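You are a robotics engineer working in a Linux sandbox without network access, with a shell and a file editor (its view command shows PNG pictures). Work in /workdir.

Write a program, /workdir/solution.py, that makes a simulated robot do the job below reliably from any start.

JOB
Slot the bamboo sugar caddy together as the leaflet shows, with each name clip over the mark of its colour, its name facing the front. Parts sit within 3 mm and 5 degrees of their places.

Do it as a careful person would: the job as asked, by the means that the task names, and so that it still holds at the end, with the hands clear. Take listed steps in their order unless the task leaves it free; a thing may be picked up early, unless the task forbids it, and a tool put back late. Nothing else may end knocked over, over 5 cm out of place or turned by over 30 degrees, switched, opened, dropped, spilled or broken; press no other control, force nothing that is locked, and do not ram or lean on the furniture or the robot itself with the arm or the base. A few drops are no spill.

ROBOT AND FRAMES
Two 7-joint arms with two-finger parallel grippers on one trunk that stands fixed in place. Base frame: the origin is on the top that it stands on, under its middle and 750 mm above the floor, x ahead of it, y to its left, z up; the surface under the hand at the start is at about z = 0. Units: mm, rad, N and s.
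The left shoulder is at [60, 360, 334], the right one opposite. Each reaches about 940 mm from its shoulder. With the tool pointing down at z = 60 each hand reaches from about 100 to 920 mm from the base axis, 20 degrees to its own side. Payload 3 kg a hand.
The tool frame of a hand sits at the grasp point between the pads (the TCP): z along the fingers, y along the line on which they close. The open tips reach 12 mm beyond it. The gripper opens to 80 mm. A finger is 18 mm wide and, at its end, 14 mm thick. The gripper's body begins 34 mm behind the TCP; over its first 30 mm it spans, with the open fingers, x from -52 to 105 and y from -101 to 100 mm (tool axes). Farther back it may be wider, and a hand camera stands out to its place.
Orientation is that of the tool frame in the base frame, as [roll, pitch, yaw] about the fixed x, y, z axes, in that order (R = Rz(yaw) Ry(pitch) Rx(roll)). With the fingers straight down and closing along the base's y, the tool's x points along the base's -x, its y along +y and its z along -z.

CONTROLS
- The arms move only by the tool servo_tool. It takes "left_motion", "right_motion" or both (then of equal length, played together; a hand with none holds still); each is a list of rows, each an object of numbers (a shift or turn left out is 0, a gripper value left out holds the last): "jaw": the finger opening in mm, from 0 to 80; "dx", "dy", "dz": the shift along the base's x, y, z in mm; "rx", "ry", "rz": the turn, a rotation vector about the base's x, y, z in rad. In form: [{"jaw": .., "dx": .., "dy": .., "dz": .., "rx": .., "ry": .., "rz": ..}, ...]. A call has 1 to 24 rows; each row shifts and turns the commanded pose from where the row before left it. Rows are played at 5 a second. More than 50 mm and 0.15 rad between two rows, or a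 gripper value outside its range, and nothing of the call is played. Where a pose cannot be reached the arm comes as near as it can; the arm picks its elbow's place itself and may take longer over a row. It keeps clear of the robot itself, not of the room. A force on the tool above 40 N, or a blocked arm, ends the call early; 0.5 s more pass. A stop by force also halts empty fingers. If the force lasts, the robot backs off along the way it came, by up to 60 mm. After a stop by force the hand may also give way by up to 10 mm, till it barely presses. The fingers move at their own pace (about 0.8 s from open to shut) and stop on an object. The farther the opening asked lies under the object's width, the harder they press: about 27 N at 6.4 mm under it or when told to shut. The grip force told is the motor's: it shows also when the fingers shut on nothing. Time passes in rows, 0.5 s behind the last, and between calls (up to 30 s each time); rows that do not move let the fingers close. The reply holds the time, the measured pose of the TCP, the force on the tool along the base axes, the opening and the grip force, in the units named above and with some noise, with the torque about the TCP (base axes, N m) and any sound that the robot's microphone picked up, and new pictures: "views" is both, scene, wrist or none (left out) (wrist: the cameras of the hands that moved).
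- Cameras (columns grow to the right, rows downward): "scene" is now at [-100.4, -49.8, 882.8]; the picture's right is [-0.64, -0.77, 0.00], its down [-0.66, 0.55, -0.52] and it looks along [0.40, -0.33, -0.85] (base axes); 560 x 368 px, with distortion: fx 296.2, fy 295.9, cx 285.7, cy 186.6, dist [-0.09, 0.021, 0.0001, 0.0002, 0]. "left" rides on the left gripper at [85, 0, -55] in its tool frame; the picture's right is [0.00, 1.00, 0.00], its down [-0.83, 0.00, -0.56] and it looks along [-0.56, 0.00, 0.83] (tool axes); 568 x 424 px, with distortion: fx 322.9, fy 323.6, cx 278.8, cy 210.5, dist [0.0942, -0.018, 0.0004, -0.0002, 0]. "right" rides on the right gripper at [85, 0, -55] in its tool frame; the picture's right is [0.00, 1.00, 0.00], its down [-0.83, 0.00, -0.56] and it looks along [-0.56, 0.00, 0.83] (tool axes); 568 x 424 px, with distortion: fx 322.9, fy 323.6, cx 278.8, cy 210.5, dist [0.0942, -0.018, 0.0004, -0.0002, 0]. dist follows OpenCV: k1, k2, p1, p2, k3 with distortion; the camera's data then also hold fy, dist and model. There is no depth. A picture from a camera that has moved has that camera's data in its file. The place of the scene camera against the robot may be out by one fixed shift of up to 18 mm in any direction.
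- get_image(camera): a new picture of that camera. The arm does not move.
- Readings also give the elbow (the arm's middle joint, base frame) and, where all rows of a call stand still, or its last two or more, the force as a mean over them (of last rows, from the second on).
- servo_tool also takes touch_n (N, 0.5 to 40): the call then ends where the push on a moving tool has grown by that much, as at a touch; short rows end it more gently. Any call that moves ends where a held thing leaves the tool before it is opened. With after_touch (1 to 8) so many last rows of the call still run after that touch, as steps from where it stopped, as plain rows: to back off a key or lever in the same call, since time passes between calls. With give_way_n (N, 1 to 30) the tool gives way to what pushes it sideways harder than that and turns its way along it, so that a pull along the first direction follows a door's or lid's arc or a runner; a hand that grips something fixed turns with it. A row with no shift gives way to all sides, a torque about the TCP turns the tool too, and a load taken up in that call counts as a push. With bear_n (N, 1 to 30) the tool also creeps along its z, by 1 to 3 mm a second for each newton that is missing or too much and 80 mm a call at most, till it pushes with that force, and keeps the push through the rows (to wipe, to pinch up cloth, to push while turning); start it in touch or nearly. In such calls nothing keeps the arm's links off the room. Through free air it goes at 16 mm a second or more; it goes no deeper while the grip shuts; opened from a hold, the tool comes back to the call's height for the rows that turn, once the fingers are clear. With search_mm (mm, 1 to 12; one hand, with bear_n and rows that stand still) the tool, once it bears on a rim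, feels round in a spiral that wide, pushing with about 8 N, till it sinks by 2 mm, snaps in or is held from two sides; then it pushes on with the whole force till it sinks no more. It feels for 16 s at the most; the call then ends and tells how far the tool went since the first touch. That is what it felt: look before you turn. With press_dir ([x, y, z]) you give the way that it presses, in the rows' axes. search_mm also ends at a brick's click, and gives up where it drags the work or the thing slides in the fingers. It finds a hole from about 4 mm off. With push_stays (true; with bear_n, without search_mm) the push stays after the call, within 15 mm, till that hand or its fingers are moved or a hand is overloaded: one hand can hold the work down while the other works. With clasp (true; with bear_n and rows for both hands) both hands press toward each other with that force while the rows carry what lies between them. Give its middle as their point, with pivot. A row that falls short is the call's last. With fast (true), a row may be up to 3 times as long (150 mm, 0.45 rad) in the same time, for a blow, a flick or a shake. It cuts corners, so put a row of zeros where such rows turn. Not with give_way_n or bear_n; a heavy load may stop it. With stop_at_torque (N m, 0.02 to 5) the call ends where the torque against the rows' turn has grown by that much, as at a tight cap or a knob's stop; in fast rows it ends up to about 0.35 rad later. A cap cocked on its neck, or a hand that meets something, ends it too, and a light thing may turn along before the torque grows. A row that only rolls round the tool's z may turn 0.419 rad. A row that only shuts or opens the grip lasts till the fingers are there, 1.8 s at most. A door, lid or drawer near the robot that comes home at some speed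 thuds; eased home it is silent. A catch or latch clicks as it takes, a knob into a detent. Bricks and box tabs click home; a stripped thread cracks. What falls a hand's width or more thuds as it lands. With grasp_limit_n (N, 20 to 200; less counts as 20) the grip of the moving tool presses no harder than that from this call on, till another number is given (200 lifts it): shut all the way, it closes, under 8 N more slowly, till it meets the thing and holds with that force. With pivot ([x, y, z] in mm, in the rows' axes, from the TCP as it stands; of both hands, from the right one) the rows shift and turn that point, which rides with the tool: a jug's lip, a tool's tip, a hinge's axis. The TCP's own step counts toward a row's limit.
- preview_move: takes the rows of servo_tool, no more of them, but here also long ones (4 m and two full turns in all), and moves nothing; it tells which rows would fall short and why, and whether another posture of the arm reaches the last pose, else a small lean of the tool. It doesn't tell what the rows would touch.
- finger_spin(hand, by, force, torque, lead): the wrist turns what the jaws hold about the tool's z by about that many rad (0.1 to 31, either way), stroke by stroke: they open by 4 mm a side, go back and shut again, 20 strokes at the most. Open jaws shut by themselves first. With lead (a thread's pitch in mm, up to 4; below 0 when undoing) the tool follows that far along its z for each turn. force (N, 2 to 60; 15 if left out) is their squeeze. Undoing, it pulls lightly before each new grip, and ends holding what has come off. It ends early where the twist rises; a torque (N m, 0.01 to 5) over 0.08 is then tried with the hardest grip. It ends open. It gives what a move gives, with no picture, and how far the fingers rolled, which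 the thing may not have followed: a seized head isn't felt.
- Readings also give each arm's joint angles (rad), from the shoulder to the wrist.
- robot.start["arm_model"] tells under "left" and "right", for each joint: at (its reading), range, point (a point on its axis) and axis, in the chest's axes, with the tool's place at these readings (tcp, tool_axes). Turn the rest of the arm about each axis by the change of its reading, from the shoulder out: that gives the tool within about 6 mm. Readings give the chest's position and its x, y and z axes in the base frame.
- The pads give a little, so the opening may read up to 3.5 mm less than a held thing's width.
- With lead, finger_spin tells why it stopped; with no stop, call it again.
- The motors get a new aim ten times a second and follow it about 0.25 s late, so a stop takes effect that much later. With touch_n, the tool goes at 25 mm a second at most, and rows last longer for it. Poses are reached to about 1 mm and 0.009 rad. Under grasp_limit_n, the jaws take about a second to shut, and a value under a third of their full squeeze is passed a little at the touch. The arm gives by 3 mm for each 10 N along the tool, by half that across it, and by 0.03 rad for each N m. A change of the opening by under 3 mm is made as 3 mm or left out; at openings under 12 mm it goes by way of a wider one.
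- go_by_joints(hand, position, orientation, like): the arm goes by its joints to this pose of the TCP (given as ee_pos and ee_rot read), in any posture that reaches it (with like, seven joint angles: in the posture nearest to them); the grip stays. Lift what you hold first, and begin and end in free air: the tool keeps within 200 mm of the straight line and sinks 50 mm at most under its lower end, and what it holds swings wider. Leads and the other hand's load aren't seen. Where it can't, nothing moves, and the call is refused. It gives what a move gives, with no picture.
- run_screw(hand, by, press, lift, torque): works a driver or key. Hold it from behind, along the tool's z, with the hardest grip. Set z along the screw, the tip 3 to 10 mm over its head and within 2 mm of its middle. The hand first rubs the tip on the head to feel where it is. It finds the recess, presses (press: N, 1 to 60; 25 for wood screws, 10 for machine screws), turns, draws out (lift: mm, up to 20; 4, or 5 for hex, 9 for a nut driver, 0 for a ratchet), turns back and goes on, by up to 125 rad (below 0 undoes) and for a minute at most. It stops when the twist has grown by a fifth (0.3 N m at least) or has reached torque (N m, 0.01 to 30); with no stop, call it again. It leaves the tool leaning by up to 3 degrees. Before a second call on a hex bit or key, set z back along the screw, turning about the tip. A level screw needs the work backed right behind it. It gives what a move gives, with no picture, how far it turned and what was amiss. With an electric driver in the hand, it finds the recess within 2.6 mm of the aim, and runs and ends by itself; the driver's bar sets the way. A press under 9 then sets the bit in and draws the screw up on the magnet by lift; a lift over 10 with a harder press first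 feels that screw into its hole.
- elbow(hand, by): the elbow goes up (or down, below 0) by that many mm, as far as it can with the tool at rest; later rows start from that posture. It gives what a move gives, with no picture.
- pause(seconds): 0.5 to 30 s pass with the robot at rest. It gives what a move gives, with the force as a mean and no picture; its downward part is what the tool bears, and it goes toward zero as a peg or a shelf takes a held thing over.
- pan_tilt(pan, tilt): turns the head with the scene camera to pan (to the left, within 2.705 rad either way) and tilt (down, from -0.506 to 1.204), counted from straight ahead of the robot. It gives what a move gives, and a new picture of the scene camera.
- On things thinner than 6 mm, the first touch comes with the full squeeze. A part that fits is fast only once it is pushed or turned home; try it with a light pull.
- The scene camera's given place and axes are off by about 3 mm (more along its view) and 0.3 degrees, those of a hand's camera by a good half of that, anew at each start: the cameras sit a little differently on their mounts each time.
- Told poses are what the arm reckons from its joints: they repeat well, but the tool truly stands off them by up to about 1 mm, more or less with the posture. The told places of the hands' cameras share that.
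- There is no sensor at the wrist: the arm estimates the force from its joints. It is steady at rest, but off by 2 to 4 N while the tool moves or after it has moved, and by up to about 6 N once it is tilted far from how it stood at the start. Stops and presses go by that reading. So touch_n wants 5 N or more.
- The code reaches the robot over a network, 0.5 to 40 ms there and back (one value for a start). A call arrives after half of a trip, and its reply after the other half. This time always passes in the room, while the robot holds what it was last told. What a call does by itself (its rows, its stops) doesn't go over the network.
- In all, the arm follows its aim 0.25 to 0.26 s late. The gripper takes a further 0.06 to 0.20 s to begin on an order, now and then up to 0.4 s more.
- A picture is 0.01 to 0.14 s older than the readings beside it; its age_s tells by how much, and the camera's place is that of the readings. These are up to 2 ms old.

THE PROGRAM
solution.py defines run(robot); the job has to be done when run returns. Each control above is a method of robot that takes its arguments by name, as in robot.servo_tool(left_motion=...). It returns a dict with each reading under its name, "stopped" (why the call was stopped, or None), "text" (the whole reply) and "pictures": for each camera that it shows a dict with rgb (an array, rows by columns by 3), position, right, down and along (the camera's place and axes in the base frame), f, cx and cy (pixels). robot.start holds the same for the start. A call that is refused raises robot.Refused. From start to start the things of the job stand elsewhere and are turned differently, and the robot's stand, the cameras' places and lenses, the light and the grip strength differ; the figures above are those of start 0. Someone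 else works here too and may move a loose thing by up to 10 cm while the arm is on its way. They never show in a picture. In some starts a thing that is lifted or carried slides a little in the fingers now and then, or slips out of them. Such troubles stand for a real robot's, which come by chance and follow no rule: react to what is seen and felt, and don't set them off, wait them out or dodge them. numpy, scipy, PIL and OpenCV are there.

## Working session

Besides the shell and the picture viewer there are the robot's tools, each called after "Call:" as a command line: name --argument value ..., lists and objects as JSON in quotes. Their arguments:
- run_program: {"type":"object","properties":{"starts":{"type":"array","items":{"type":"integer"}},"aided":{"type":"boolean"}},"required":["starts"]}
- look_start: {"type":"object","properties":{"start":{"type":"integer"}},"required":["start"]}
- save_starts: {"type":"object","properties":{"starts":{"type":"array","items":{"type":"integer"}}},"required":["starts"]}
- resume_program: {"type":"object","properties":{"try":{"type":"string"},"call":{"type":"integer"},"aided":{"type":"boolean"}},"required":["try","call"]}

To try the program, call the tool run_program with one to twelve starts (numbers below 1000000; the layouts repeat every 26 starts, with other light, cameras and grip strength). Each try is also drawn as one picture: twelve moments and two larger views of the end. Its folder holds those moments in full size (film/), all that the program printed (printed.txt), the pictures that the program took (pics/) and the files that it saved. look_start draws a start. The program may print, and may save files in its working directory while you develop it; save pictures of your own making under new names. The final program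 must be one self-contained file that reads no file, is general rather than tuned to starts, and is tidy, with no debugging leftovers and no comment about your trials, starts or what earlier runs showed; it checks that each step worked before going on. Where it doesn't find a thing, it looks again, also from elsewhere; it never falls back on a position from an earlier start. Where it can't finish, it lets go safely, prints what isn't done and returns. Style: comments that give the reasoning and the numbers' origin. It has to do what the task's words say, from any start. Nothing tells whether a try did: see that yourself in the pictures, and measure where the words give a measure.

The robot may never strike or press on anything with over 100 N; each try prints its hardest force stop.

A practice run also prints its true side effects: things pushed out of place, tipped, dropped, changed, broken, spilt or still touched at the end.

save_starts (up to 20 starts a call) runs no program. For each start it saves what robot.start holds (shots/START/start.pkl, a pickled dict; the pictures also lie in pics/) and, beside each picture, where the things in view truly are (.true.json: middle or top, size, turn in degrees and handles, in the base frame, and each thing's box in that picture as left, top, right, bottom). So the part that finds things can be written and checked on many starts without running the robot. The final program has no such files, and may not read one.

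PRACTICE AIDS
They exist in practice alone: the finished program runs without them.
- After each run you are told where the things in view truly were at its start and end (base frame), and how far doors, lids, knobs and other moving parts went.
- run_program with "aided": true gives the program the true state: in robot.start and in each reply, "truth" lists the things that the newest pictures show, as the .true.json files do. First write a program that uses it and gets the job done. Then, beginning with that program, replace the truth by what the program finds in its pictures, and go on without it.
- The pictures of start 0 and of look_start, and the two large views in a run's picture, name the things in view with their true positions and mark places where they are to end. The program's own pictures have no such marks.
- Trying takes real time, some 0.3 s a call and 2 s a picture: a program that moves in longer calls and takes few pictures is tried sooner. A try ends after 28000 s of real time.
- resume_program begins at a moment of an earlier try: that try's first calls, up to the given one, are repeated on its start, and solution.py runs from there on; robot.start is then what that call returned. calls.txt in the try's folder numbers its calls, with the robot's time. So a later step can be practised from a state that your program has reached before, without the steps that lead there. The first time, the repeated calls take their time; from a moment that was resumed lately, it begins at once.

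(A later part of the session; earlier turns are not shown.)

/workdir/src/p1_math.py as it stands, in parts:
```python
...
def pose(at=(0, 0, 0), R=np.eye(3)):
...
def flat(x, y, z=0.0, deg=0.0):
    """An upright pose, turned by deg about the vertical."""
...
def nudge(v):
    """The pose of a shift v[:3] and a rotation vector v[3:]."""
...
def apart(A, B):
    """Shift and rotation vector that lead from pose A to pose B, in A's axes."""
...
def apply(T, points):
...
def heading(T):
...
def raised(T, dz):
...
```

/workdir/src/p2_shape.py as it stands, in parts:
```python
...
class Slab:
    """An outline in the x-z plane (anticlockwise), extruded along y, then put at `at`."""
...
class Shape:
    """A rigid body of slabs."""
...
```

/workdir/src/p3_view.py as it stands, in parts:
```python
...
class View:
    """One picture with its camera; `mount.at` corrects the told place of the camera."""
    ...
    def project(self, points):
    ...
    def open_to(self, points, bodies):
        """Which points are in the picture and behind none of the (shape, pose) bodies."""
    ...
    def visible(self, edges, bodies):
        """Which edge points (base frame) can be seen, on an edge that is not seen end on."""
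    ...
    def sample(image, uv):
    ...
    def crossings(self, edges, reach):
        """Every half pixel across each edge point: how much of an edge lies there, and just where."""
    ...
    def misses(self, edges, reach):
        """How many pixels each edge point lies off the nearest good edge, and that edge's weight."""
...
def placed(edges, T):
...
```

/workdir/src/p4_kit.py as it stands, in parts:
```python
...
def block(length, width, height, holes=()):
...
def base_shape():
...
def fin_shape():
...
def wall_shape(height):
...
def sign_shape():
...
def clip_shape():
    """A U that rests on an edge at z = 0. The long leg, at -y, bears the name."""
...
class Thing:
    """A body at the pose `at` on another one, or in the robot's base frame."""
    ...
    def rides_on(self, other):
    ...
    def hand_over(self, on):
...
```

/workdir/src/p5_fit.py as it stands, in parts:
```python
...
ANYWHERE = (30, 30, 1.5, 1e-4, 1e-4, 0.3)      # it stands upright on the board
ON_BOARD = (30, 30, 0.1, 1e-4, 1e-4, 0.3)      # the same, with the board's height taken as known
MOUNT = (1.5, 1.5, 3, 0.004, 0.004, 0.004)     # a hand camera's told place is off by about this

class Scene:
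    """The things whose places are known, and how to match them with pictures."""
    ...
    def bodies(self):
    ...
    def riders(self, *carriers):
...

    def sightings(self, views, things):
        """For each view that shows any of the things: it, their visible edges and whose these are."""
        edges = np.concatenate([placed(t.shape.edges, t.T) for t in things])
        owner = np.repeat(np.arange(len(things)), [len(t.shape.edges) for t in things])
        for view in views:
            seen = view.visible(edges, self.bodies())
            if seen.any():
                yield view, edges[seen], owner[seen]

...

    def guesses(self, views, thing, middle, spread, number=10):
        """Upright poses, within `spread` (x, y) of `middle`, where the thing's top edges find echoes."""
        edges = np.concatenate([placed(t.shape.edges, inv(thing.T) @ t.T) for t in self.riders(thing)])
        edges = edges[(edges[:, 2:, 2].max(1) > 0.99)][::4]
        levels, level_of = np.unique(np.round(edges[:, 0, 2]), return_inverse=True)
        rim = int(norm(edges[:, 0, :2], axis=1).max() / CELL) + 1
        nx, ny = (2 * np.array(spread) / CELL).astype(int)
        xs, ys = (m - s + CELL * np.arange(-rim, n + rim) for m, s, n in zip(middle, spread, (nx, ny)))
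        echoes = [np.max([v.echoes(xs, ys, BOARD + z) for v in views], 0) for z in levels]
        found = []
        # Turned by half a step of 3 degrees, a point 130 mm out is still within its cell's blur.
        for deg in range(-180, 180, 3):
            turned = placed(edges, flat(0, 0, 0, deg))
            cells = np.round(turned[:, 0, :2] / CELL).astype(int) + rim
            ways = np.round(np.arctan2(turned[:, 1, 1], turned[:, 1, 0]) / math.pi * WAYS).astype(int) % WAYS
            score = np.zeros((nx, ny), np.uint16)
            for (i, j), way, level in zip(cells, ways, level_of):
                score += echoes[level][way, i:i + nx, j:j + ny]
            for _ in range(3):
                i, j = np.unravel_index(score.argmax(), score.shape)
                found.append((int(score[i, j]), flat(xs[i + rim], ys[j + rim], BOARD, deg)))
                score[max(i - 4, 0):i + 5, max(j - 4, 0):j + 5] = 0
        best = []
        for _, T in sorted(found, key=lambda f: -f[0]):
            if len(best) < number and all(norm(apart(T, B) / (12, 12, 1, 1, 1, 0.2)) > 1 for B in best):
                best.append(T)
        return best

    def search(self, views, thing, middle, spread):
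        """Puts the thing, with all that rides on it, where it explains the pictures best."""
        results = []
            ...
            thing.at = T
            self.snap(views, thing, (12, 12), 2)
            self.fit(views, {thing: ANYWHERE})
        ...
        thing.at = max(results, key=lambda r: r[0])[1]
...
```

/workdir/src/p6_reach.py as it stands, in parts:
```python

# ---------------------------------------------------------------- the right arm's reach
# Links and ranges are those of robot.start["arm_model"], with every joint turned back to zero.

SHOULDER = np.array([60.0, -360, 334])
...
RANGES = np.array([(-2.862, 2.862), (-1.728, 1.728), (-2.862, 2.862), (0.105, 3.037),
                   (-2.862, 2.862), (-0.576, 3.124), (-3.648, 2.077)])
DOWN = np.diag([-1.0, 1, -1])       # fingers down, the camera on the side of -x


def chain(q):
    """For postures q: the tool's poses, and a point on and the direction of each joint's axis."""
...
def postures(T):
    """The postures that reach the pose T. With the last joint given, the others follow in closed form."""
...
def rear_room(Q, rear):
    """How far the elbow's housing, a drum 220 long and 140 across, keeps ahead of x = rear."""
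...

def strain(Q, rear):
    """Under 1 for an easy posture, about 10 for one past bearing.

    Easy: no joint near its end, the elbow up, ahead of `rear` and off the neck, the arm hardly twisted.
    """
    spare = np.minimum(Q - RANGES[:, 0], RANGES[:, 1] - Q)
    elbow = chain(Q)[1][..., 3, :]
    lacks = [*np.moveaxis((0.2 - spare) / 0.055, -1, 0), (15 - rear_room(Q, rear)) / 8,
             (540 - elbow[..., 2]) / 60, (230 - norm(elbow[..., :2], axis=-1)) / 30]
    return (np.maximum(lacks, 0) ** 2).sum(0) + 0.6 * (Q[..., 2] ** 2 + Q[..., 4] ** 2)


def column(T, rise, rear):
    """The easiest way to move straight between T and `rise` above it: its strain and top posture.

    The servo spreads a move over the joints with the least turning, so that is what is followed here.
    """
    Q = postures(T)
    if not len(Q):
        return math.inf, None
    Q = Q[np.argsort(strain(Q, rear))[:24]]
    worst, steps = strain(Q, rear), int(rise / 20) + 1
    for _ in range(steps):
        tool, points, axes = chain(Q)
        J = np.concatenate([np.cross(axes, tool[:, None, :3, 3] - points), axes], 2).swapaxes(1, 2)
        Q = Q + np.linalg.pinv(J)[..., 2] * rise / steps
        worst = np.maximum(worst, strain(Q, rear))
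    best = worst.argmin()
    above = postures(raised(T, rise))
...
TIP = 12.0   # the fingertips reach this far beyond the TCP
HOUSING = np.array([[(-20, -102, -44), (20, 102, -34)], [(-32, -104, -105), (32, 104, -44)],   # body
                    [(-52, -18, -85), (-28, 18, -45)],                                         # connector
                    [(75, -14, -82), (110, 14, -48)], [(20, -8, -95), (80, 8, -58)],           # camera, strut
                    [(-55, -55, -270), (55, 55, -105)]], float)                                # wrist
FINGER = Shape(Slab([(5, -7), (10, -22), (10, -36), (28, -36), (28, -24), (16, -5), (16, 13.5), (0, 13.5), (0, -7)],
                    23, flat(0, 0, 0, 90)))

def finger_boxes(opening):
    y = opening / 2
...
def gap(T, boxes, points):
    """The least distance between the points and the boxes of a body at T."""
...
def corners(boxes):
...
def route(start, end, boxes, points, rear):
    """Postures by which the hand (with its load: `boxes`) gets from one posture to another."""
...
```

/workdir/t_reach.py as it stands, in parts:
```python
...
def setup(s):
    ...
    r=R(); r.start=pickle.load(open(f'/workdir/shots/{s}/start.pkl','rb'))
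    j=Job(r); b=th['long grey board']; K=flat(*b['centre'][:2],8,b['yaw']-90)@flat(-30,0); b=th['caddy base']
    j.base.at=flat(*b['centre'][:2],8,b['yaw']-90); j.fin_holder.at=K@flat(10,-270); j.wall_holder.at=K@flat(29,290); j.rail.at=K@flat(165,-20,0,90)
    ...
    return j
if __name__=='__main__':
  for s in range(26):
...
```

View /workdir/pics/m.png

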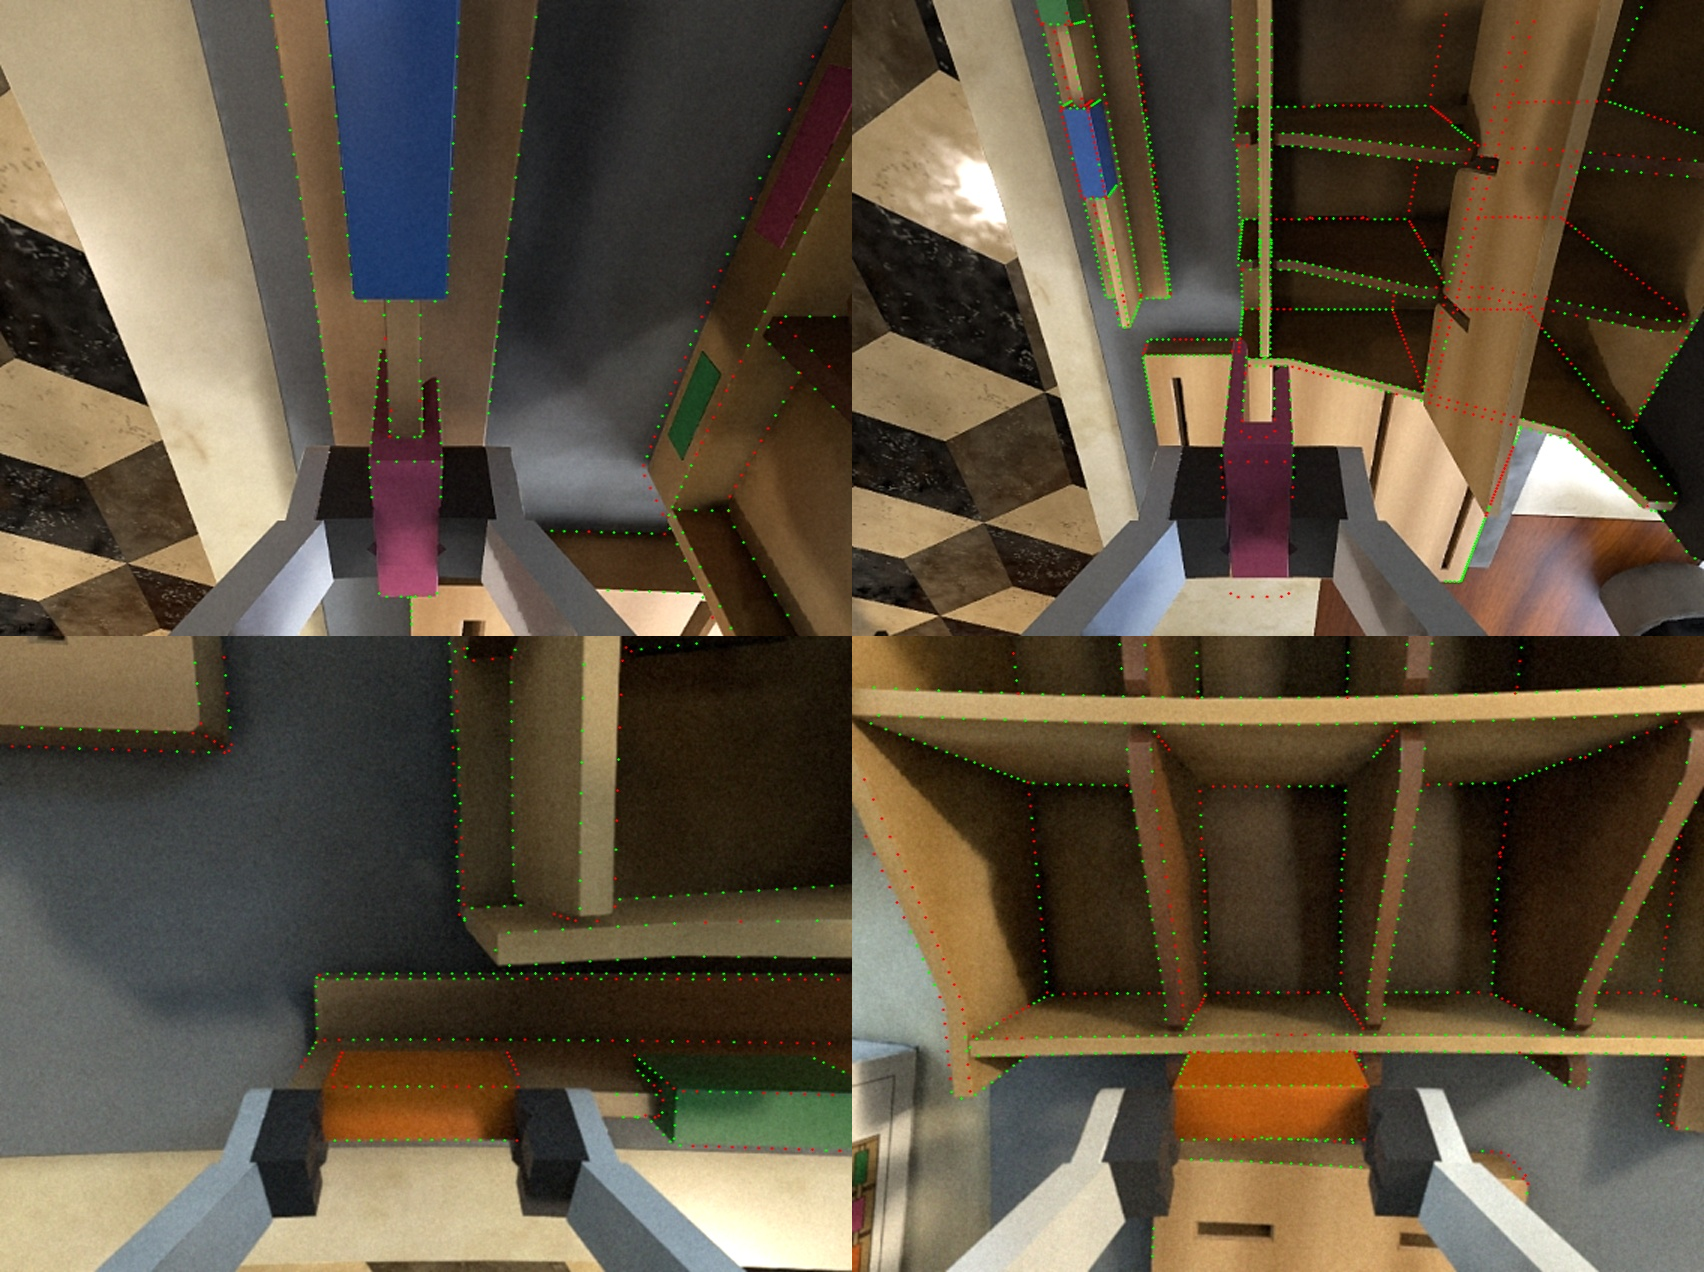

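```bash
cd /workdir && cp -r src src_v1 && python3 - <<'E'
import re
p='src/p5_fit.py'; s=open(p).read()
a=s.index('    def sightings('); b=s.index('    def guesses(')
new='''    def sightings(self, views, things, free=()):
        """For each view that shows any of the things: it, their visible edges, and how many pixels
        these move per mm and rad of each free thing (six columns for each; a camera may be one)."""
        edges = np.concatenate([placed(t.shape.edges, t.T) for t in things])
        owner = np.repeat(np.arange(len(things)), [len(t.shape.edges) for t in things])
        for view in views:
            seen = view.visible(edges, self.bodies())
            if seen.any():
                sways = [-view.sway(edges[seen], view.cam) if t is view.mount else
                         view.sway(edges[seen], t.T) * np.array([o.rides_on(t) for o in things])[owner[seen], None]
                         for t in free]
                yield view, edges[seen], np.hstack(sways) if free else None

    def snap(self, views, thing, spans, things=None):
        """Tries all moves of the thing within the spans (mm and rad, own axes) and takes the best.

        A plate's two edges look alike, so a fit that starts a few pixels off may settle on the wrong one.
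        """
        things = things or self.riders(thing)
        points = np.concatenate([apply(t.T, t.shape.points) for t in things])
        frame = next((view.cam for view in views if view.mount is thing), thing.T)
        # A step of the grid moves no point by more than a millimetre.
        unit = np.repeat([1, 1 / norm(points - frame[:3, 3], axis=1).max()], 3)
        steps = np.array(list(itertools.product(*[range(-n, n + 1) for n in np.ceil(spans / unit).astype(int)])))
        grid, score = (steps * unit).astype(np.float32), -0.15 * norm(steps, axis=1)
        for view, edges, sway in self.sightings(views, things, [thing]):
            reach = min(int((np.abs(sway) @ spans).max()) + 2, 80)
            weight, _ = view.crossings(edges, reach)
            # Each edge is widened to about a step either way.
            wide = 2 * max(1, round(np.median(norm(sway[:, :3], axis=1)))) + 1
            weight = cv2.blur(cv2.dilate(weight, np.ones((1, wide), np.uint8)), (wide, 1))
            cells = np.clip(2 * (sway.astype(np.float32) @ grid.T + reach) + 0.5, 0, 4 * reach).astype(np.int16)
            score += np.take_along_axis(weight, cells, 1).sum(0)
        thing.at = thing.at @ nudge(grid[score.argmax()])

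    def fit(self, views, free, reaches=(4, 3, 2, 2), things=None):
        """Moves the free things ({thing: sigmas}) till the edges lie on those in the pictures."""
        before = [t.at for t in free]
        stiffness = np.concatenate(list(free.values())) ** -2.0
        for reach in reaches:
            rows = [(sway, *view.misses(edges, reach))
                    for view, edges, sway in self.sightings(views, things or self.riders(*free), free)]
            if not rows:
                return
            J, miss, weight = map(np.concatenate, zip(*rows))
            drift = np.concatenate([apart(at, t.at) for at, t in zip(before, free)])
            step = np.zeros(len(drift))
            for _ in range(5):
                # Neighbouring points share their errors, so each counts for a half at most.
                w = 0.5 * weight / (1 + (3 * (miss - J @ step) / reach) ** 2)
                step = np.linalg.solve(J.T @ (J * w[:, None]) + np.diag(stiffness),
                                       J.T @ (w * miss) - stiffness * drift)
            for t, v in zip(free, step.reshape(-1, 6)):
                t.at = t.at @ nudge(v)

    def support(self, views, things):
        """How many of the things' visible edge points lie on an edge, and how many there are."""
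        hits = count = 0
        for view, edges, _ in self.sightings(views, things):
            miss, weight = view.misses(edges, 3)
            hits += weight @ np.exp(-0.5 * miss ** 2)
            count += len(miss)
        return hits, count

    def agreement(self, views, thing):
        """The share of edge points that lie on an edge, of those that fix x or those that fix y.

        The worse of the two counts: a plate that has slid along itself still matches in most of its length.
        """
        hits, count = np.full(2, 4.0), np.full(2, 8.0)
        for view, edges, sway in self.sightings(views, self.riders(thing), [thing]):
            miss, weight = view.misses(edges, 3)
            share = sway[:, :2] ** 2
            share /= share.sum(1, keepdims=True) + 1e-9
            hits += weight * np.exp(-0.5 * miss ** 2) @ share
            count += share.sum(0)
        return (hits / count).min() if count.sum() > 60 else 0.0

'''
s=s[:a]+new+s[b:]
s=s.replace("self.snap(views, thing, (12, 12), 2)","self.snap(views, thing, NUDGED)")
s=s.replace('''MOUNT = (1.5''','''NUDGED = (12, 12, 0, 0, 0, 0.035)              # spans that cover the coarse search's grid
MOUNT = (1.5''')
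open(p,'w').write(s)

p='src/p6_reach.py'; s=open(p).read()
s=s.replace('''# ---------------------------------------------------------------- the right arm's reach
# Links and ranges are those of robot.start["arm_model"], with every joint turned back to zero.
''','''# ---------------------------------------------------------------- the arms' reach
# Links and ranges are those of robot.start["arm_model"], with every joint turned back to zero.
# They are the right arm's; with the same readings the left arm stands as its mirror image.
''')
s=s.replace('''the camera on the side of -x
''','''the camera on the side of -x
MIRROR = np.diag([1.0, -1, 1, 1])
''')
a=s.index('def strain('); b=s.index('def column(')
s=s[:a]+'''def strain(Q, rear):
    """Under 1 for an easy posture, about 10 for one past bearing.

    Easy: no joint near its end, the elbow up, ahead of `rear` and off the neck, the hand
    off the arm's own shoulder and foot, and the arm hardly twisted.
    """
    spare = np.minimum(Q - RANGES[:, 0], RANGES[:, 1] - Q)
    tool, points, axes = chain(Q)
    elbow = points[..., 3, :]
    # Balls of 45 mm radius fill the hand, and balls of 60 mm the shoulder and its column.
    hand = np.einsum("...ij,kj->...ki", tool[..., :3, :], [(0, -65, -70, 1), (0, 65, -70, 1), (70, 0, -65, 1)])
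    own = SHOULDER + np.stack([k * axes[..., 1, :] - (0, 0, down)
                               for k, down in ((-70, 0), (70, 0), (0, 80), (0, 160), (0, 240))], -2)
    elbow_room = norm(hand[..., None, :] - own[..., None, :, :], axis=-1).min((-1, -2)) - 105
    lacks = [*np.moveaxis((0.2 - spare) / 0.055, -1, 0), (15 - rear_room(Q, rear)) / 8, (25 - elbow_room) / 8,
             (540 - elbow[..., 2]) / 60, (230 - norm(elbow[..., :2], axis=-1)) / 30]
    return (np.maximum(lacks, 0) ** 2).sum(0) + 0.6 * (Q[..., 2] ** 2 + Q[..., 4] ** 2)


def skeleton(q):
    """Points along the middle of the arm and hand; no part of them is over 70 mm from one."""
    tool, points, _ = chain(q)
    bones = np.concatenate([points[[0, 3, 5]], apply(tool, np.array([(0, 0, -207), (0, 0, 0.0)]))])
    return np.concatenate([*np.linspace(bones[:-1], bones[1:], 8),
                           apply(tool, np.array([(0, -60, -70), (0, 60, -70), (60, 0, -65.0)]))])


'''+s[b:]
s=s.replace("elbow_room","hand_room")
s=s.replace('''def finger_boxes(opening):''','''HAND = Shape(*[Slab(box(lo[0], hi[0], lo[2], hi[2]), hi[1] - lo[1]) for lo, hi in HOUSING])


def finger_boxes(opening):''')
open(p,'w').write(s)
E
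cat > src/p7_arm.py <<'E'


# ---------------------------------------------------------------- driving the arms

class Trouble(Exception):
    """A step did not work out."""


class Arm:
    """One arm. Rows shift the commanded pose, so that (`aim`) is kept beside the measured one."""

    def __init__(self, robot, side):
        self.robot, self.side = robot, side
        self.hand, self.camera = Thing("hand"), Thing("camera")
        self.read(robot.start)
        self.aim = self.hand.at

    def read(self, reply):
        turn = Rotation.from_euler("xyz", reply[f"{self.side}_ee_rot"]).as_matrix()
        self.hand.at = pose(reply[f"{self.side}_ee_pos"], turn)
        self.q = np.array(reply[f"{self.side}_joint angles"], float)
        self.width = reply[f"{self.side}_gripper_width"]
        self.stopped = reply.get("stopped")
        if self.stopped:
            self.aim = self.hand.at

    def play(self, rows, **options):
        self.read(self.robot.servo_tool(**{f"{self.side}_motion": rows}, **options))

    def move(self, *poses, step=40.0, jaw=None, touch=None):
        """Goes straight from pose to pose, `step` mm a row. False if something stopped it on the way."""
        rows = []
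        for T in poses:
            shift = T[:3, 3] - self.aim[:3, 3]
            turn = Rotation.from_matrix(T[:3, :3] @ self.aim[:3, :3].T).as_rotvec()
            # A turn counts by the way of a point 130 mm out, such as a wall's end.
            count = int(max(norm(shift) / step, norm(turn) / min(step / 130, 0.12))) + 1
            row = dict(zip(("dx", "dy", "dz", "rx", "ry", "rz"), (np.r_[shift, turn] / count).tolist()))
            rows += [row if jaw is None else {**row, "jaw": float(jaw)}] * count
            self.aim = T
        # Two still rows let the arm catch up with its aim, so the readings suit a picture.
        rows += [{}] * 2
        for i in range(0, len(rows), 24):
            self.play(rows[i:i + 24], **({"touch_n": touch} if touch else {}))
            if self.stopped:
                return False
        return True

    def swing(self, q):
        """Goes by the joints to the posture q."""
        T = chain(q)[0] if self.side == "right" else MIRROR @ chain(q)[0] @ MIRROR
        try:
            reply = self.robot.go_by_joints(
                hand=self.side, position=T[:3, 3].tolist(), like=q.tolist(),
                orientation=Rotation.from_matrix(T[:3, :3]).as_euler("xyz").tolist())
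        except self.robot.Refused as refusal:
            raise Trouble(f"the arm finds no way: {refusal}") from None
        self.aim = T
        self.read(reply)
        if self.stopped:
            raise Trouble(f"the arm was stopped on its way: {self.stopped}")

    def grip(self, opening):
        self.play([{"jaw": float(opening)}, {}, {}])

    def rest(self):
        self.read(self.robot.pause(seconds=0.5))

    def fingers(self):
        """The fingers as (shape, pose); the pads give by 0.7 mm each."""
        return [(FINGER, self.hand.T @ flat(0, 0, 0, deg) @ flat(0, self.width / 2 - 0.7)) for deg in (0, 180)]

    def view(self, other=None):
        """A picture of the hand's camera, in which the other arm's hand may stand."""
        blinds = self.fingers() + ([(HAND, other.hand.T), *other.fingers()] if other else [])
        return View(self.robot.get_image(camera=self.side)["pictures"][self.side], self.camera, blinds)
E
cat > src/p8_job.py <<'E'


# ---------------------------------------------------------------- the job

Grip = collections.namedtuple("Grip", "fuss at width")   # `at`: the TCP in the part's frame
Plan = collections.namedtuple("Plan", "cost grip seat short pick place")

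EYE = np.array([85.0, 0, -55])    # the hand camera in the tool's axes
EYE_DIP = 55.7                    # with the fingers down it looks down by this many degrees
SPREAD = 14                       # the jaws open this much wider than a part

IN_SLOT = (2, 0.7, 1, 0.01, 0.005, 0.005)      # the play of a part in its holder or seat
IN_JAWS = (0.01, 1.5, 0.01, 1e-4, 1e-4, 0.015)  # how the shutting jaws shift and turn it
IN_HAND = (1.5, 1, 2, 0.003, 0.03, 0.01)        # how it may have slid between the pads
SLID = (4, 0, 10, 0, 0.12, 0)                   # the spans in which such a slide is sought


def tool_pose(x, z, turn, lean):
    return flat(x, 0, z, turn) @ pose(R=rot(1, math.radians(lean)) @ DOWN)


def camera_pose(target, distance, bearing, dip, roll=0, up=0):
    """The tool's pose that has the target `up` degrees above the middle of its camera's picture."""
    sight = rot(2, math.radians(bearing)) @ rot(1, math.radians(dip))
    R = sight @ rot(0, math.radians(roll)) @ rot(1, math.radians(up - EYE_DIP)) @ DOWN
    return pose(target - distance * sight[:, 0] - R @ EYE, R)


def face_grips(top, xs, depths, width=PLATE):
    """Grips by the two faces, at xs along the part and with the TCP at the depths under its top.

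    Off the middle the part's own weight may turn it between the pads, and a shallow grip forgives
    less sliding, so both count as fuss. A lean about the closing line helps the arm's reach.
    """
    return [Grip((x / 25) ** 2 + 0.3 * (depths[0] - deep) + (lean / 20) ** 2, tool_pose(side * x, top - deep, turn, lean), width)
            for lean in (0, 8, -8, 16, -16, 24, -24, 32, 40) for x in xs for side in ((1, -1) if x else (1,))
            for deep in depths for turn in (0, 180)]


def end_grips():
    """Grips of a clip by its ends, for where the hand has no room crosswise; the tips just clear the rail."""
    return [Grip(15 + (lean / 20) ** 2, tool_pose(0, 0.7 + 2.5 * math.tan(math.radians(abs(lean))), turn, lean)
                 @ flat(0, 0, -TIP), 40.0) for lean in (0, 10, -10, 18, -18, 25, -25) for turn in (90, -90)]


class Part(Thing):
    """A part of the kit. It first meets the caddy `entry` above its seat; from `drop` above
    the seat down it is guided so well that it may be let go and slides home by its weight."""

    def __init__(self, name, shape, on, at, grips, entry, drop, seats=()):
        super().__init__(name, shape, on, at)
        self.holder, self.home = on, at
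        self.grips, self.entry, self.drop, self.seats = grips, entry, drop, seats
        self.bounds = np.array([shape.points.min(0), shape.points.max(0)])

    def off(self, at):
        """By how many mm the part's corners at most stand off where they would be at the pose `at`."""
        rim = corners([self.bounds])
        return norm(apply(self.at, rim) - apply(at, rim), axis=1).max()


class Moved(Trouble):
    def __init__(self, stand):
        super().__init__(f"the {stand.name} keeps moving")
        self.stand = stand


class Job:
    def __init__(self, robot):
        self.robot, self.scene = robot, Scene()
        self.arm, self.lookout = Arm(robot, "right"), Arm(robot, "left")
        self.base = Thing("caddy base", base_shape())
        self.fin_holder = Thing("fin holder", Shape(block(150, 190, 18)))
        self.wall_holder = Thing("wall holder", Shape(block(270, 274, 18)))
        self.rail = Thing("clip rail", Shape(block(270, 40, 7), Slab(box(-135, 135, 7, 40), PLATE)))
        self.fins = [Part(f"fin {i + 1}", fin_shape(), self.fin_holder, flat(0, y, 18),
                          face_grips(75, [0], [8]), 11, 4, [flat(0, place, FLOOR)])
                     for i, (y, place) in enumerate(zip((65, 0, -65), (58, 0, -58)))]
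        self.walls = [Part(f"{name} cross wall", wall_shape(height), self.wall_holder, flat(x, 0, 5, 90),
                           face_grips(height, [0, 29, 43, 72, 87], [8, 3]), entry, drop,
                           [flat(place, 0, FLOOR, deg) for deg in (90, -90)])
                      for name, height, entry, drop, x, place in (("high", 100, 135, 40, -115, -82),
                                                                  ("middle", 75, 78, 32, -35, 0),
                                                                  ("low", 50, 50, 24, 115, 82))]
        self.sign = Part("header sign", sign_shape(), self.wall_holder, flat(45, 0, 5, 90),
                         face_grips(54, [0, 30, 60, 85], [10, 3]), 34, 8, [flat(-82, 0, 117, deg) for deg in (90, -90)])
        self.clips = [Part("name clip", clip_shape(), self.rail, flat(x, 0, 40),
                           face_grips(5, [0], [8, 4, 0], 11.5) + end_grips(), 24, 6) for x in (-105, -35, 35, 105)]
        self.parts = [*self.fins, *self.walls, self.sign, *self.clips]
        self.done = []
        self.rear = -140.0   # the elbow keeps ahead of this x: behind the robot are a wall and a window

    # ------------------------------------------------------------ getting about

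    def obstacles(self, but=None):
        """Points on all that stands on the board: the upper edges, and a curtain down from them."""
        tops = [apply(t.T, t.shape.points[t.shape.edges[:, 2:, 2].max(1) > 0.3])
                for t in self.scene.things if t is not but and t.on is not self.arm.hand]
        if not tops:
            return np.array([[0.0, 0, 0]])
        points = np.concatenate([np.concatenate(tops) - (0, 0, down) for down in range(0, 180, 8)])
        return points[points[:, 2] > 0]

    def load(self):
        return next((p for p in self.parts if p.on is self.arm.hand), None)

    def bulk(self):
        """Boxes round the right hand and what it holds."""
        boxes = [HOUSING, finger_boxes(self.arm.width)]
        if self.load():
            held = apply(self.load().at, corners([self.load().bounds]))
            boxes.append([(held.min(0), held.max(0))])
        return np.concatenate(boxes)

    def rise(self):
        """Lifts the right hand till it and its load are 25 mm above the highest thing on the board."""
        lack = self.obstacles()[:, 2].max() + 25 - apply(self.arm.aim, corners(self.bulk()))[:, 2].min()
        if lack > 3 and not self.arm.move(raised(self.arm.aim, lack), step=30):
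            raise Trouble("the hand was stopped on its way up")

    def make_way(self):
        """Moves the left hand up and over to its own side, out of the right arm's way."""
        T = self.lookout.aim
        if T[1, 3] < 250:
            up = pose((*T[:2, 3], max(T[2, 3], 370)), T[:3, :3])
            self.lookout.move(up, pose((540, 260, 370), T[:3, :3]))
        if self.lookout.hand.T[1, 3] < 150:
            raise Trouble("the left hand cannot make way")

    def travel(self, q):
        self.make_way()
        for stop in route(self.arm.q, q, self.bulk(), self.obstacles()[::3], self.rear):
            self.arm.swing(stop)
        self.arm.rest()

    def look(self, target, distance, dips, bearings):
        """A picture of the target from the easiest of the given directions (degrees), earlier ones preferred."""
        points, options = self.obstacles()[::3], []
        for (i, dip), (j, bearing) in itertools.product(enumerate(dips), enumerate(bearings)):
            T = camera_pose(target, distance, bearing, dip)
            Q = postures(T)
            if len(Q) and gap(T, self.bulk(), points) > 35:
                cost = strain(Q, self.rear) + 0.2 * norm(Q - self.arm.q, axis=1)
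                options.append((cost.min() + i + 0.3 * j, Q[cost.argmin()]))
        if not options:
            raise Trouble("there is no place to look from")
        self.travel(min(options, key=lambda o: o[0])[1])
        return self.arm.view()

    def look_down(self, x, y):
        return self.look((x, y, 0), 430, (88, 78, 68), (0, 90, -90, 45, -45, 135, -135))

    def post_lookout(self, T):
        """Brings the left camera to where it sees the caddy and the face of a part at T.

        The hand that holds a plate sees it edge on, and so cannot tell how it has slid between the pads.
        """
        target, busy, options = self.base.T[:3, 3] + (0, 0, 130), skeleton(self.arm.q), []
        for bearing, distance, roll in itertools.product(range(205, 270, 15), (470, 550), (0, 30, 60, 90)):
            Q = postures(MIRROR @ camera_pose(target, distance, bearing, 29, roll, 8) @ MIRROR)
            if len(Q):
                cost = strain(Q, self.rear) + 0.2 * norm(Q - self.lookout.q, axis=1)
                q = Q[cost.argmin()]
                room = norm(skeleton(q)[:, None] * (1, -1, 1) - busy, axis=2).min() - 140
                askew = math.cos(math.radians(bearing - heading(T)))
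                if room > 40:
                    options.append((cost.min() + 10 * askew ** 2 + distance / 50 + (max(90 - room, 0) / 15) ** 2, q))
        if not options:
            raise Trouble("the left hand has no place to look from")
        self.lookout.swing(min(options, key=lambda o: o[0])[1])
        self.lookout.rest()

    # ------------------------------------------------------------ finding

    def survey(self):
        """Finds base, holders and rail in the right arm's work area, and trues the camera on them."""
        views = [self.look_down(360, y) for y in (-190, -460, -730)]
        stands = (self.base, self.wall_holder, self.fin_holder, self.rail)
        self.scene.things = []
        for stand in stands:
            self.scene.things += [stand] + [p for p in self.parts if p.on is stand]
            self.scene.search(views, stand, (380, -460), (250, 500))
        # The holders stand on a board at the counter's front edge, 580 mm from its back.
        self.rear = (self.fin_holder.T[0, 3] + self.wall_holder.T[0, 3]) / 2 - 555
        views += [self.read_names(), self.read_marks()]
        for stand in stands:
            stand.at = raised(stand.at, BOARD - stand.at[2, 3])
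        self.scene.fit(views, {**{s: ON_BOARD for s in stands}, self.arm.camera: MOUNT}, (6, 4, 3, 2, 2))

    def patch(self, view, T, xs, ys, zs):
        """The colours of a grid of points on a body at T, or None unless they are all in sight."""
        points = apply(T, np.array(list(itertools.product(xs, ys, zs)), float))
        if view.open_to(points, self.scene.bodies()).mean() < 0.9:
            return None
        return view.sample(view.rgb, view.project(points)[None])[0] + 1

    def read_names(self):
        """Reads each clip's colour, and turns its frame so that the lettered face is at -y."""
        side = -1 if apply(inv(self.rail.T), self.base.T[:3, 3])[1] > 0 else 1
        bearing = heading(self.rail.T) - 90 * side
        view = self.look(apply(self.rail.T, np.array([0, 0, 35])), 270, (50, 58), bearing + np.array([0, 20, -20]))
        self.follow(self.rail, view)
        for clip in self.clips:
            face = self.patch(view, self.rail.T @ flat(clip.at[0, 3], 0, 40), range(-16, 17), [6 * side], range(-13, 1))
            top = self.patch(view, clip.T, range(-14, 15, 2), (-2, 0, 2), [5.2])
            if face is None or top is None:
                raise Trouble("a clip is out of sight")
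            pale = face.min(1) / face.max(1)
            clip.lettering = np.percentile(pale, 92) - np.percentile(pale, 25)
            clip.colour = np.median(top, 0)
            clip.at = clip.home = flat(clip.at[0, 3], 0, 40, 0 if (clip.lettering > 0.1) == (side < 0) else 180)
        return view

    def read_marks(self):
        """Gives each clip its seat: over the mark whose colour is most like its own."""
        bearing = heading(self.base.T) + 180
        view = self.look(apply(self.base.T, np.array([FRONT, 0, 8])), 280, (56, 62), bearing + np.array([0, 15, -15, 30, -30]))
        self.follow(self.base, view)
        marks = [self.patch(view, self.base.T, [FRONT + 0.5], range(y - 9, y + 10, 2), (6.5, 8, 9.5)) for y in BAYS]
        if any(m is None for m in marks):
            raise Trouble("a mark is out of sight")
        marks = [np.median(m, 0) for m in marks]
        unlike = np.array([[norm(tint(c.colour) - tint(m)) for m in marks] for c in self.clips])
        order = min(itertools.permutations(range(4)), key=lambda o: unlike[range(4), o].sum())
        for clip, i in zip(self.clips, order):
            clip.seats = [flat(82, BAYS[i], FLOOR + 50, 90)]
        return view

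    def follow(self, stand, view):
        """Brings the place of a base, holder or rail up to date; raises Moved if it is not near it any more."""
        before = stand.at
        self.scene.snap([view], stand, NUDGED)
        self.scene.fit([view], {stand: ANYWHERE})
        if norm(apart(before, stand.at)[:2]) > 6 or self.scene.agreement([view], stand) < 0.4:
            stand.at = before
            raise Moved(stand)

    def refind(self, stand):
        """Looks for a stand near its last place, and then from either side of it."""
        middle, views = stand.T[:2, 3], []
        for aside in (0, 120, -120):
            views.append(self.look_down(middle[0], middle[1] + aside))
            self.scene.search(views, stand, middle, (160, 160))
            if self.scene.agreement(views, stand) > 0.4:
                return
        raise Trouble(f"the {stand.name} is not to be found")

    # ------------------------------------------------------------ planning a part's way

    def landing(self, part, T, grip, points, drop=0):
        """Cost, top posture and release height for the hand that holds the part at T."""
        tool = T @ grip.at
        # The part travels 25 mm above the highest thing on the board.
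        cost, q = column(tool, points[:, 2].max() + 25 - T[2, 3] - part.bounds[0, 2], self.rear)
        best = (math.inf, 0)
        if cost < 40:
            near = points[(norm(points[:, :2] - tool[:2, 3], axis=1) < 200) & (points[:, 2] > tool[2, 3] - 45)]
            near = np.concatenate([near, points[:1]])
            for short in range(0, drop + 1, 2):
                body, tips = (gap(raised(tool, short), b, near) for b in (HOUSING, finger_boxes(grip.width + SPREAD)))
                if body > 2.5 and tips > 0.4:
                    best = min(best, ((max(7 - body, 0) / 2) ** 2 + max(2.5 - tips, 0) ** 2 + short / 25, short))
                if body > 7 and tips > 2.5:
                    break
        return cost + best[0], q, best[1]

    def plan(self, part):
        """The grip and the seat with which the part is taken and put in with the least strain."""
        points, held = self.obstacles(but=part), part is self.load()
        best = Plan(40, *[None] * 5)
        for grip in [Grip(0, inv(part.at), self.arm.width)] if held else sorted(part.grips, key=lambda g: g.fuss):
            if grip.fuss >= best.cost or (not held and gap(grip.at, HOUSING, part.shape.points) < 6):
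                continue
            cost, pick, _ = (0, self.arm.q, 0) if held else self.landing(part, part.T, grip, points)
            for seat in part.seats:
                if grip.fuss + cost < best.cost:
                    more, place, short = self.landing(part, self.base.T @ seat, grip, points, part.drop)
                    if more < math.inf:
                        total = grip.fuss + cost + more + 0.1 * norm(place - pick)
                        best = min(best, Plan(total, grip, seat, short, pick, place), key=lambda p: p.cost)
        if best.grip is None:
            raise Trouble("the arm cannot reach its place")
        return best

    # ------------------------------------------------------------ handling a part

    def pick(self, part, plan):
        arm, holder, grip = self.arm, part.on, plan.grip
        self.travel(plan.pick)
        self.follow(holder, arm.view())
        if not arm.move(raised(part.T @ grip.at, 45), jaw=grip.width + SPREAD):
            raise Trouble("the hand was stopped above it")
        view = arm.view()
        self.follow(holder, view)
        self.scene.fit([view], {part: IN_SLOT}, (6, 4, 3, 2))
        if not arm.move(part.T @ grip.at, step=5, touch=7):
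            raise Trouble("the fingers met something")
        arm.grip(0)
        if abs(arm.width - grip.width) > 2.5:
            arm.grip(grip.width + SPREAD)
            raise Trouble("the jaws did not close on it")
        part.hand_over(arm.hand)
        self.scene.fit([arm.view()], {part: IN_JAWS}, (14, 9, 6, 4, 3))
        if not arm.move(raised(arm.aim, 28), step=7):
            raise Trouble("it is stuck where it stands")
        self.rise()

    def side_view(self):
        """A picture of the left camera, trued on the caddy, so that what it shows is measured against that."""
        view, caddy = self.lookout.view(self.arm), self.scene.riders(self.base)
        self.scene.snap([view], self.lookout.camera, (0, 0, 0, 0.012, 0.012, 0), caddy)
        self.scene.fit([view], {self.lookout.camera: MOUNT}, things=caddy)
        return view

    def gauge(self, part):
        """Measures how the held part hangs over the caddy."""
        own = self.arm.view()
        self.follow(self.base, own)
        side = self.side_view()
        self.scene.snap([side], part, SLID)
        self.scene.fit([own], {part: IN_JAWS}, (9, 6, 4))
        self.scene.fit([own, side], {part: IN_HAND})

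    def sink(self, T, step=2.5):
        """Lowers the hand to T. A brush with a bevel ends a move too, so it goes on while it gets deeper."""
        while True:
            before = self.arm.hand.T[2, 3]
            through = self.arm.move(T, step=step, touch=15)
            height = self.arm.hand.T[2, 3]
            if through or height - T[2, 3] < 2.5 or before - height < 1:
                return height - T[2, 3]

    def enter(self, part, plan, aside):
        """Feeds the held part into its slots, `aside` off its middle; False if it has caught."""
        arm = self.arm

        def tool(height, along=0.0, slant=0.0):
            return self.base.T @ plan.seat @ pose((along + aside, 0, height), rot(1, slant)) @ inv(part.at)

        # A wall has about a millimetre of play between the sides. If an end lands on one, the wall turns
        # between the pads and wedges. So it goes in on a slant, one end 8 mm ahead of the other, each
        # kept 1.2 mm towards the middle as it passes the side's top.
        shy, slant = (1.2, 0.035) if part in self.walls else (0, 0)
        if not arm.move(tool(part.entry + 10, -shy, slant), step=25):
            raise Trouble("it met something above its place")
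        self.gauge(part)
        arm.move(tool(part.entry + 7, -shy, slant), step=5)
        for height, along, tilt in ((-1, -shy, slant), (-1, shy, slant), (-6, shy, 0), (-8, 0, 0)):
            if self.sink(tool(part.entry + height, along, tilt)) > 2.5:
                return False
        before = part.at
        side = self.side_view()
        self.scene.snap([side], part, SLID)
        self.scene.fit([side], {part: IN_HAND})
        if abs(apart(before, part.at)[4]) * part.bounds[1, 0] > 3:
            return False
        part.at = before
        # It is pushed 2 mm past its seat, which the arm's give takes up with 7 N.
        return self.sink(tool(plan.short or -2), step=4) < (3 if plan.short else 5)

    def insert(self, part, plan):
        arm = self.arm
        self.travel(plan.place)
        self.post_lookout(self.base.T @ plan.seat)
        self.gauge(part)
        for aside in (0, 0, 1, -1):
            if self.enter(part, plan, aside):
                break
            arm.move(raised(arm.aim, (self.base.T @ plan.seat)[2, 3] + part.entry + 20 - part.T[2, 3]), step=8)
            self.gauge(part)
        else:
            raise Trouble("it does not go in")
        arm.grip(plan.grip.width + SPREAD)
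        part.on, part.at = self.base, plan.seat
        arm.move(raised(arm.aim, 40), step=15)
        own = arm.view()
        self.follow(self.base, own)
        views = [own, self.side_view()]
        self.scene.snap(views, part, SLID)
        self.scene.fit(views, {part: IN_SLOT})
        part.at = plan.seat
        self.rise()

    def fit_in(self, part):
        for tries_left in range(4, -1, -1):
            try:
                plan = self.plan(part)
                if part is not self.load():
                    self.pick(part, plan)
                return self.insert(part, plan)
            except Moved as moved:
                if not tries_left:
                    raise
                self.rise()
                self.refind(moved.stand)

    def work(self):
        for tries_left in range(2, -1, -1):
            try:
                self.survey()
                break
            except Trouble:
                if not tries_left:
                    raise
        for part in self.parts:
            self.fit_in(part)
            self.done.append(part)
        self.make_way()


def tint(rgb):
    """A colour's direction away from grey: the same in light and in shade."""
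    c = np.log(rgb) - np.log(rgb).mean()
    return c / (norm(c) + 0.1)


def run(robot):
    job = Job(robot)
    try:
        job.work()
    except Trouble as trouble:
        print("Not done:", trouble)
E
cat > t_plan.py <<'E'
import sys
args=sys.argv[1:]; sys.argv=sys.argv[:1]
src=open('/workdir/t_reach.py').read(); exec(src[:src.index("if __name__")])
for s in map(int,args):
    j=setup(s); out=[]; t0=time.time()
    got=[]
    j.lookout.swing=lambda q:(got.append(q),setattr(j.lookout,'q',q)); j.lookout.rest=lambda:None
    for p in j.parts:
        try: pl=j.plan(p)
        except Trouble as e: out.append(p.name[:3]+' NONE'); p.on,p.at=j.base,p.seats[0]; continue
        g=pl.grip.at; lean=math.degrees(math.asin(g[2,0]))
        j.arm.q=pl.place
        try:
            j.post_lookout(j.base.T@pl.seat); T=MIRROR@chain(got[-1])[0]@MIRROR; e=apply(T,EYE)-j.base.T[:3,3]; lo=f'{math.degrees(math.atan2(e[1],e[0])):.0f}/{norm(e[:2]):.0f}'
        except Trouble: lo='NOLOOK'
        out.append(f"{p.name[:3]} c{pl.cost:.0f} {'END' if pl.grip.width>20 else ''}x{abs(g[0,3]):.0f} d{p.bounds[1,2]-g[2,3]:.0f} l{lean:.0f} s{pl.short} L{lo}")
        p.on,p.at=j.base,pl.seat
    print(s,f'{time.time()-t0:.0f}s',' | '.join(out),flush=True)
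E
(python3 t_plan.py 0 3 11 13 15 19 > /tmp/a.txt 2>&1 & python3 t_plan.py 1 16 20 24 25 22 > /tmp/b.txt 2>&1; wait; cat /tmp/a.txt /tmp/b.txt)
```

```text
0 15s fin c3 x0 d33 l32 s0 L85/481 | fin c3 x0 d33 l24 s0 L85/411 | fin c2 x0 d33 l16 s0 L85/411 | hig c11 x29 d3 l32 s10 L25/411 | mid c6 x29 d8 l24 s18 L40/411 | low c2 x29 d8 l-8 s12 L40/411 | hea c7 x30 d10 l24 s0 L40/481 | nam c2 x0 d4 l-8 s4 L40/411 | nam c6 x0 d4 l-8 s4 L40/481 | nam c2 x0 d4 l0 s0 L40/411 | nam c5 x0 d0 l-8 s0 L40/411
3 28s fin c3 x0 d33 l24 s0 L85/481 | fin c2 x0 d33 l24 s0 L85/411 | fin c2 x0 d33 l24 s0 L85/411 | hig c17 x72 d8 l32 s30 L25/411 | mid c9 x29 d3 l32 s18 L25/411 | low c3 x29 d8 l-8 s12 L25/411 | hea c16 x60 d3 l32 s0 L25/411 | nam c2 x0 d4 l-8 s4 L25/411 | nam c4 x0 d4 l8 s4 L25/481 | nam c2 x0 d4 l0 s0 L25/411 | nam c4 x0 d0 l-8 s0 L40/411
11 16s fin c2 x0 d33 l16 s0 L25/411 | fin c6 x0 d33 l32 s0 L25/411 | fin c10 x0 d33 l40 s0 L25/411 | hig c3 x29 d8 l24 s0 L85/481 | mid c3 x29 d8 l16 s14 L85/411 | low c3 x29 d8 l8 s12 L85/411 | hea c2 x0 d10 l24 s0 L85/481 | nam c21 x0 d0 l32 s6 L85/411 | nam c18 ENDx0 d-8 l0 s2 L85/411 | nam c33 ENDx0 d-8 l18 s6 L70/411 | nam c12 x0 d0 l32 s6 L85/411
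13 17s fin c4 x0 d33 l24 s0 L85/481 | fin c2 x0 d33 l24 s0 L85/411 | fin c1 x0 d33 l16 s0 L85/411 | hig c10 x29 d3 l32 s10 L40/411 | mid c5 x29 d8 l24 s18 L40/411 | low c2 x29 d8 l0 s6 L40/411 | hea c6 x30 d10 l24 s0 L40/481 | nam c1 x0 d4 l0 s0 L40/411 | nam c5 x0 d0 l-16 s4 L40/481 | nam c2 x0 d4 l0 s0 L40/411 | nam c4 x0 d0 l-8 s0 L40/411
15 30s fin c3 x0 d33 l24 s0 L85/481 | fin c3 x0 d33 l32 s0 L85/411 | fin c2 x0 d33 l24 s0 L85/411 | hig c18 x72 d3 l40 s32 L25/411 | mid c10 x29 d3 l32 s18 L25/411 | low c3 x29 d8 l8 s12 L25/411 | hea c17 x60 d3 l32 s0 L25/411 | nam c2 x0 d4 l-8 s4 L25/411 | nam c5 x0 d4 l8 s4 L25/481 | nam c2 x0 d4 l0 s0 L25/411 | nam c5 x0 d0 l8 s0 L25/481
19 11s fin c0 x0 d33 l0 s0 L40/411 | fin c2 x0 d33 l8 s0 L40/411 | fin c4 x0 d33 l32 s0 L40/411 | hig c3 x29 d8 l16 s0 L85/481 | mid c2 x0 d8 l8 s28 L85/411 | low c2 x29 d8 l0 s6 L85/411 | hea c1 x0 d10 l16 s0 L85/481 | nam c4 x0 d0 l8 s0 L85/411 | nam c19 ENDx0 d-8 l10 s4 L85/411 | nam c26 ENDx0 d-8 l-18 s6 L85/411 | nam c3 x0 d4 l16 s6 L85/411
1 19s fin c2 x0 d33 l24 s0 L85/481 | fin c2 x0 d33 l24 s0 L85/411 | fin c1 x0 d33 l16 s0 L85/411 | hig c9 x29 d3 l32 s10 L40/411 | mid c5 x29 d8 l24 s18 L40/411 | low c2 x29 d8 l0 s6 L40/411 | hea c8 x30 d3 l32 s0 L40/411 | nam c1 x0 d4 l0 s0 L40/411 | nam c3 x0 d4 l-8 s4 L40/481 | nam c2 x0 d4 l0 s0 L40/411 | nam c3 x0 d0 l0 s0 L40/481
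16 13s fin c1 x0 d33 l16 s0 L85/481 | fin c0 x0 d33 l8 s0 L85/411 | fin c0 x0 d33 l0 s0 L85/411 | hig c5 x29 d8 l24 s0 L40/411 | mid c2 x0 d8 l8 s28 L40/411 | low c2 x29 d8 l0 s6 L40/411 | hea c4 x30 d10 l24 s0 L40/411 | nam c1 x0 d4 l0 s0 L40/411 | nam c2 x0 d0 l0 s0 L40/481 | nam c2 x0 d4 l0 s0 L40/411 | nam c2 x0 d0 l0 s0 L40/481
20 21s fin c2 x0 d33 l24 s0 L85/481 | fin c2 x0 d33 l16 s0 L85/411 | fin c1 x0 d33 l16 s0 L85/411 | hig c14 x29 d3 l32 s10 L25/411 | mid c6 x29 d8 l24 s18 L25/411 | low c2 x29 d8 l0 s6 L25/411 | hea c13 x30 d3 l32 s0 L25/411 | nam c2 x0 d4 l0 s0 L25/411 | nam c3 x0 d0 l0 s0 L40/481 | nam c2 x0 d4 l0 s0 L25/411 | nam c3 x0 d0 l0 s0 L40/481
24 23s fin c2 x0 d33 l24 s0 L85/481 | fin c2 x0 d33 l24 s0 L85/411 | fin c2 x0 d33 l24 s0 L85/411 | hig c16 x72 d8 l32 s30 L25/411 | mid c8 x29 d3 l32 s18 L25/411 | low c2 x29 d8 l8 s12 L25/411 | hea c15 x60 d3 l32 s0 L25/411 | nam c2 x0 d4 l-8 s4 L25/411 | nam c4 x0 d4 l8 s4 L25/481 | nam c2 x0 d4 l0 s0 L25/411 | nam c4 x0 d0 l8 s0 L25/481
25 16s fin c2 x0 d33 l24 s0 L85/481 | fin c2 x0 d33 l24 s0 L85/411 | fin c1 x0 d33 l16 s0 L85/411 | hig c13 x43 d3 l32 s32 L25/411 | mid c6 x29 d8 l24 s18 L25/411 | low c2 x29 d8 l0 s6 L25/411 | hea c12 x30 d3 l32 s0 L25/411 | nam c2 x0 d4 l0 s0 L25/411 | nam c3 x0 d0 l0 s0 L40/481 | nam c2 x0 d4 l0 s0 L25/411 | nam c4 x0 d0 l-8 s0 L40/411
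22 20s fin c2 x0 d33 l24 s0 L85/481 | fin c2 x0 d33 l24 s0 L85/411 | fin c2 x0 d33 l16 s0 L85/411 | hig c14 x43 d3 l32 s32 L25/411 | mid c6 x29 d8 l24 s18 L25/411 | low c2 x29 d8 l0 s6 L25/411 | hea c13 x30 d3 l32 s0 L25/411 | nam c1 x0 d4 l0 s0 L25/411 | nam c3 x0 d4 l-8 s4 L40/481 | nam c1 x0 d4 l0 s0 L25/411 | nam c3 x0 d0 l0 s0 L40/481
```

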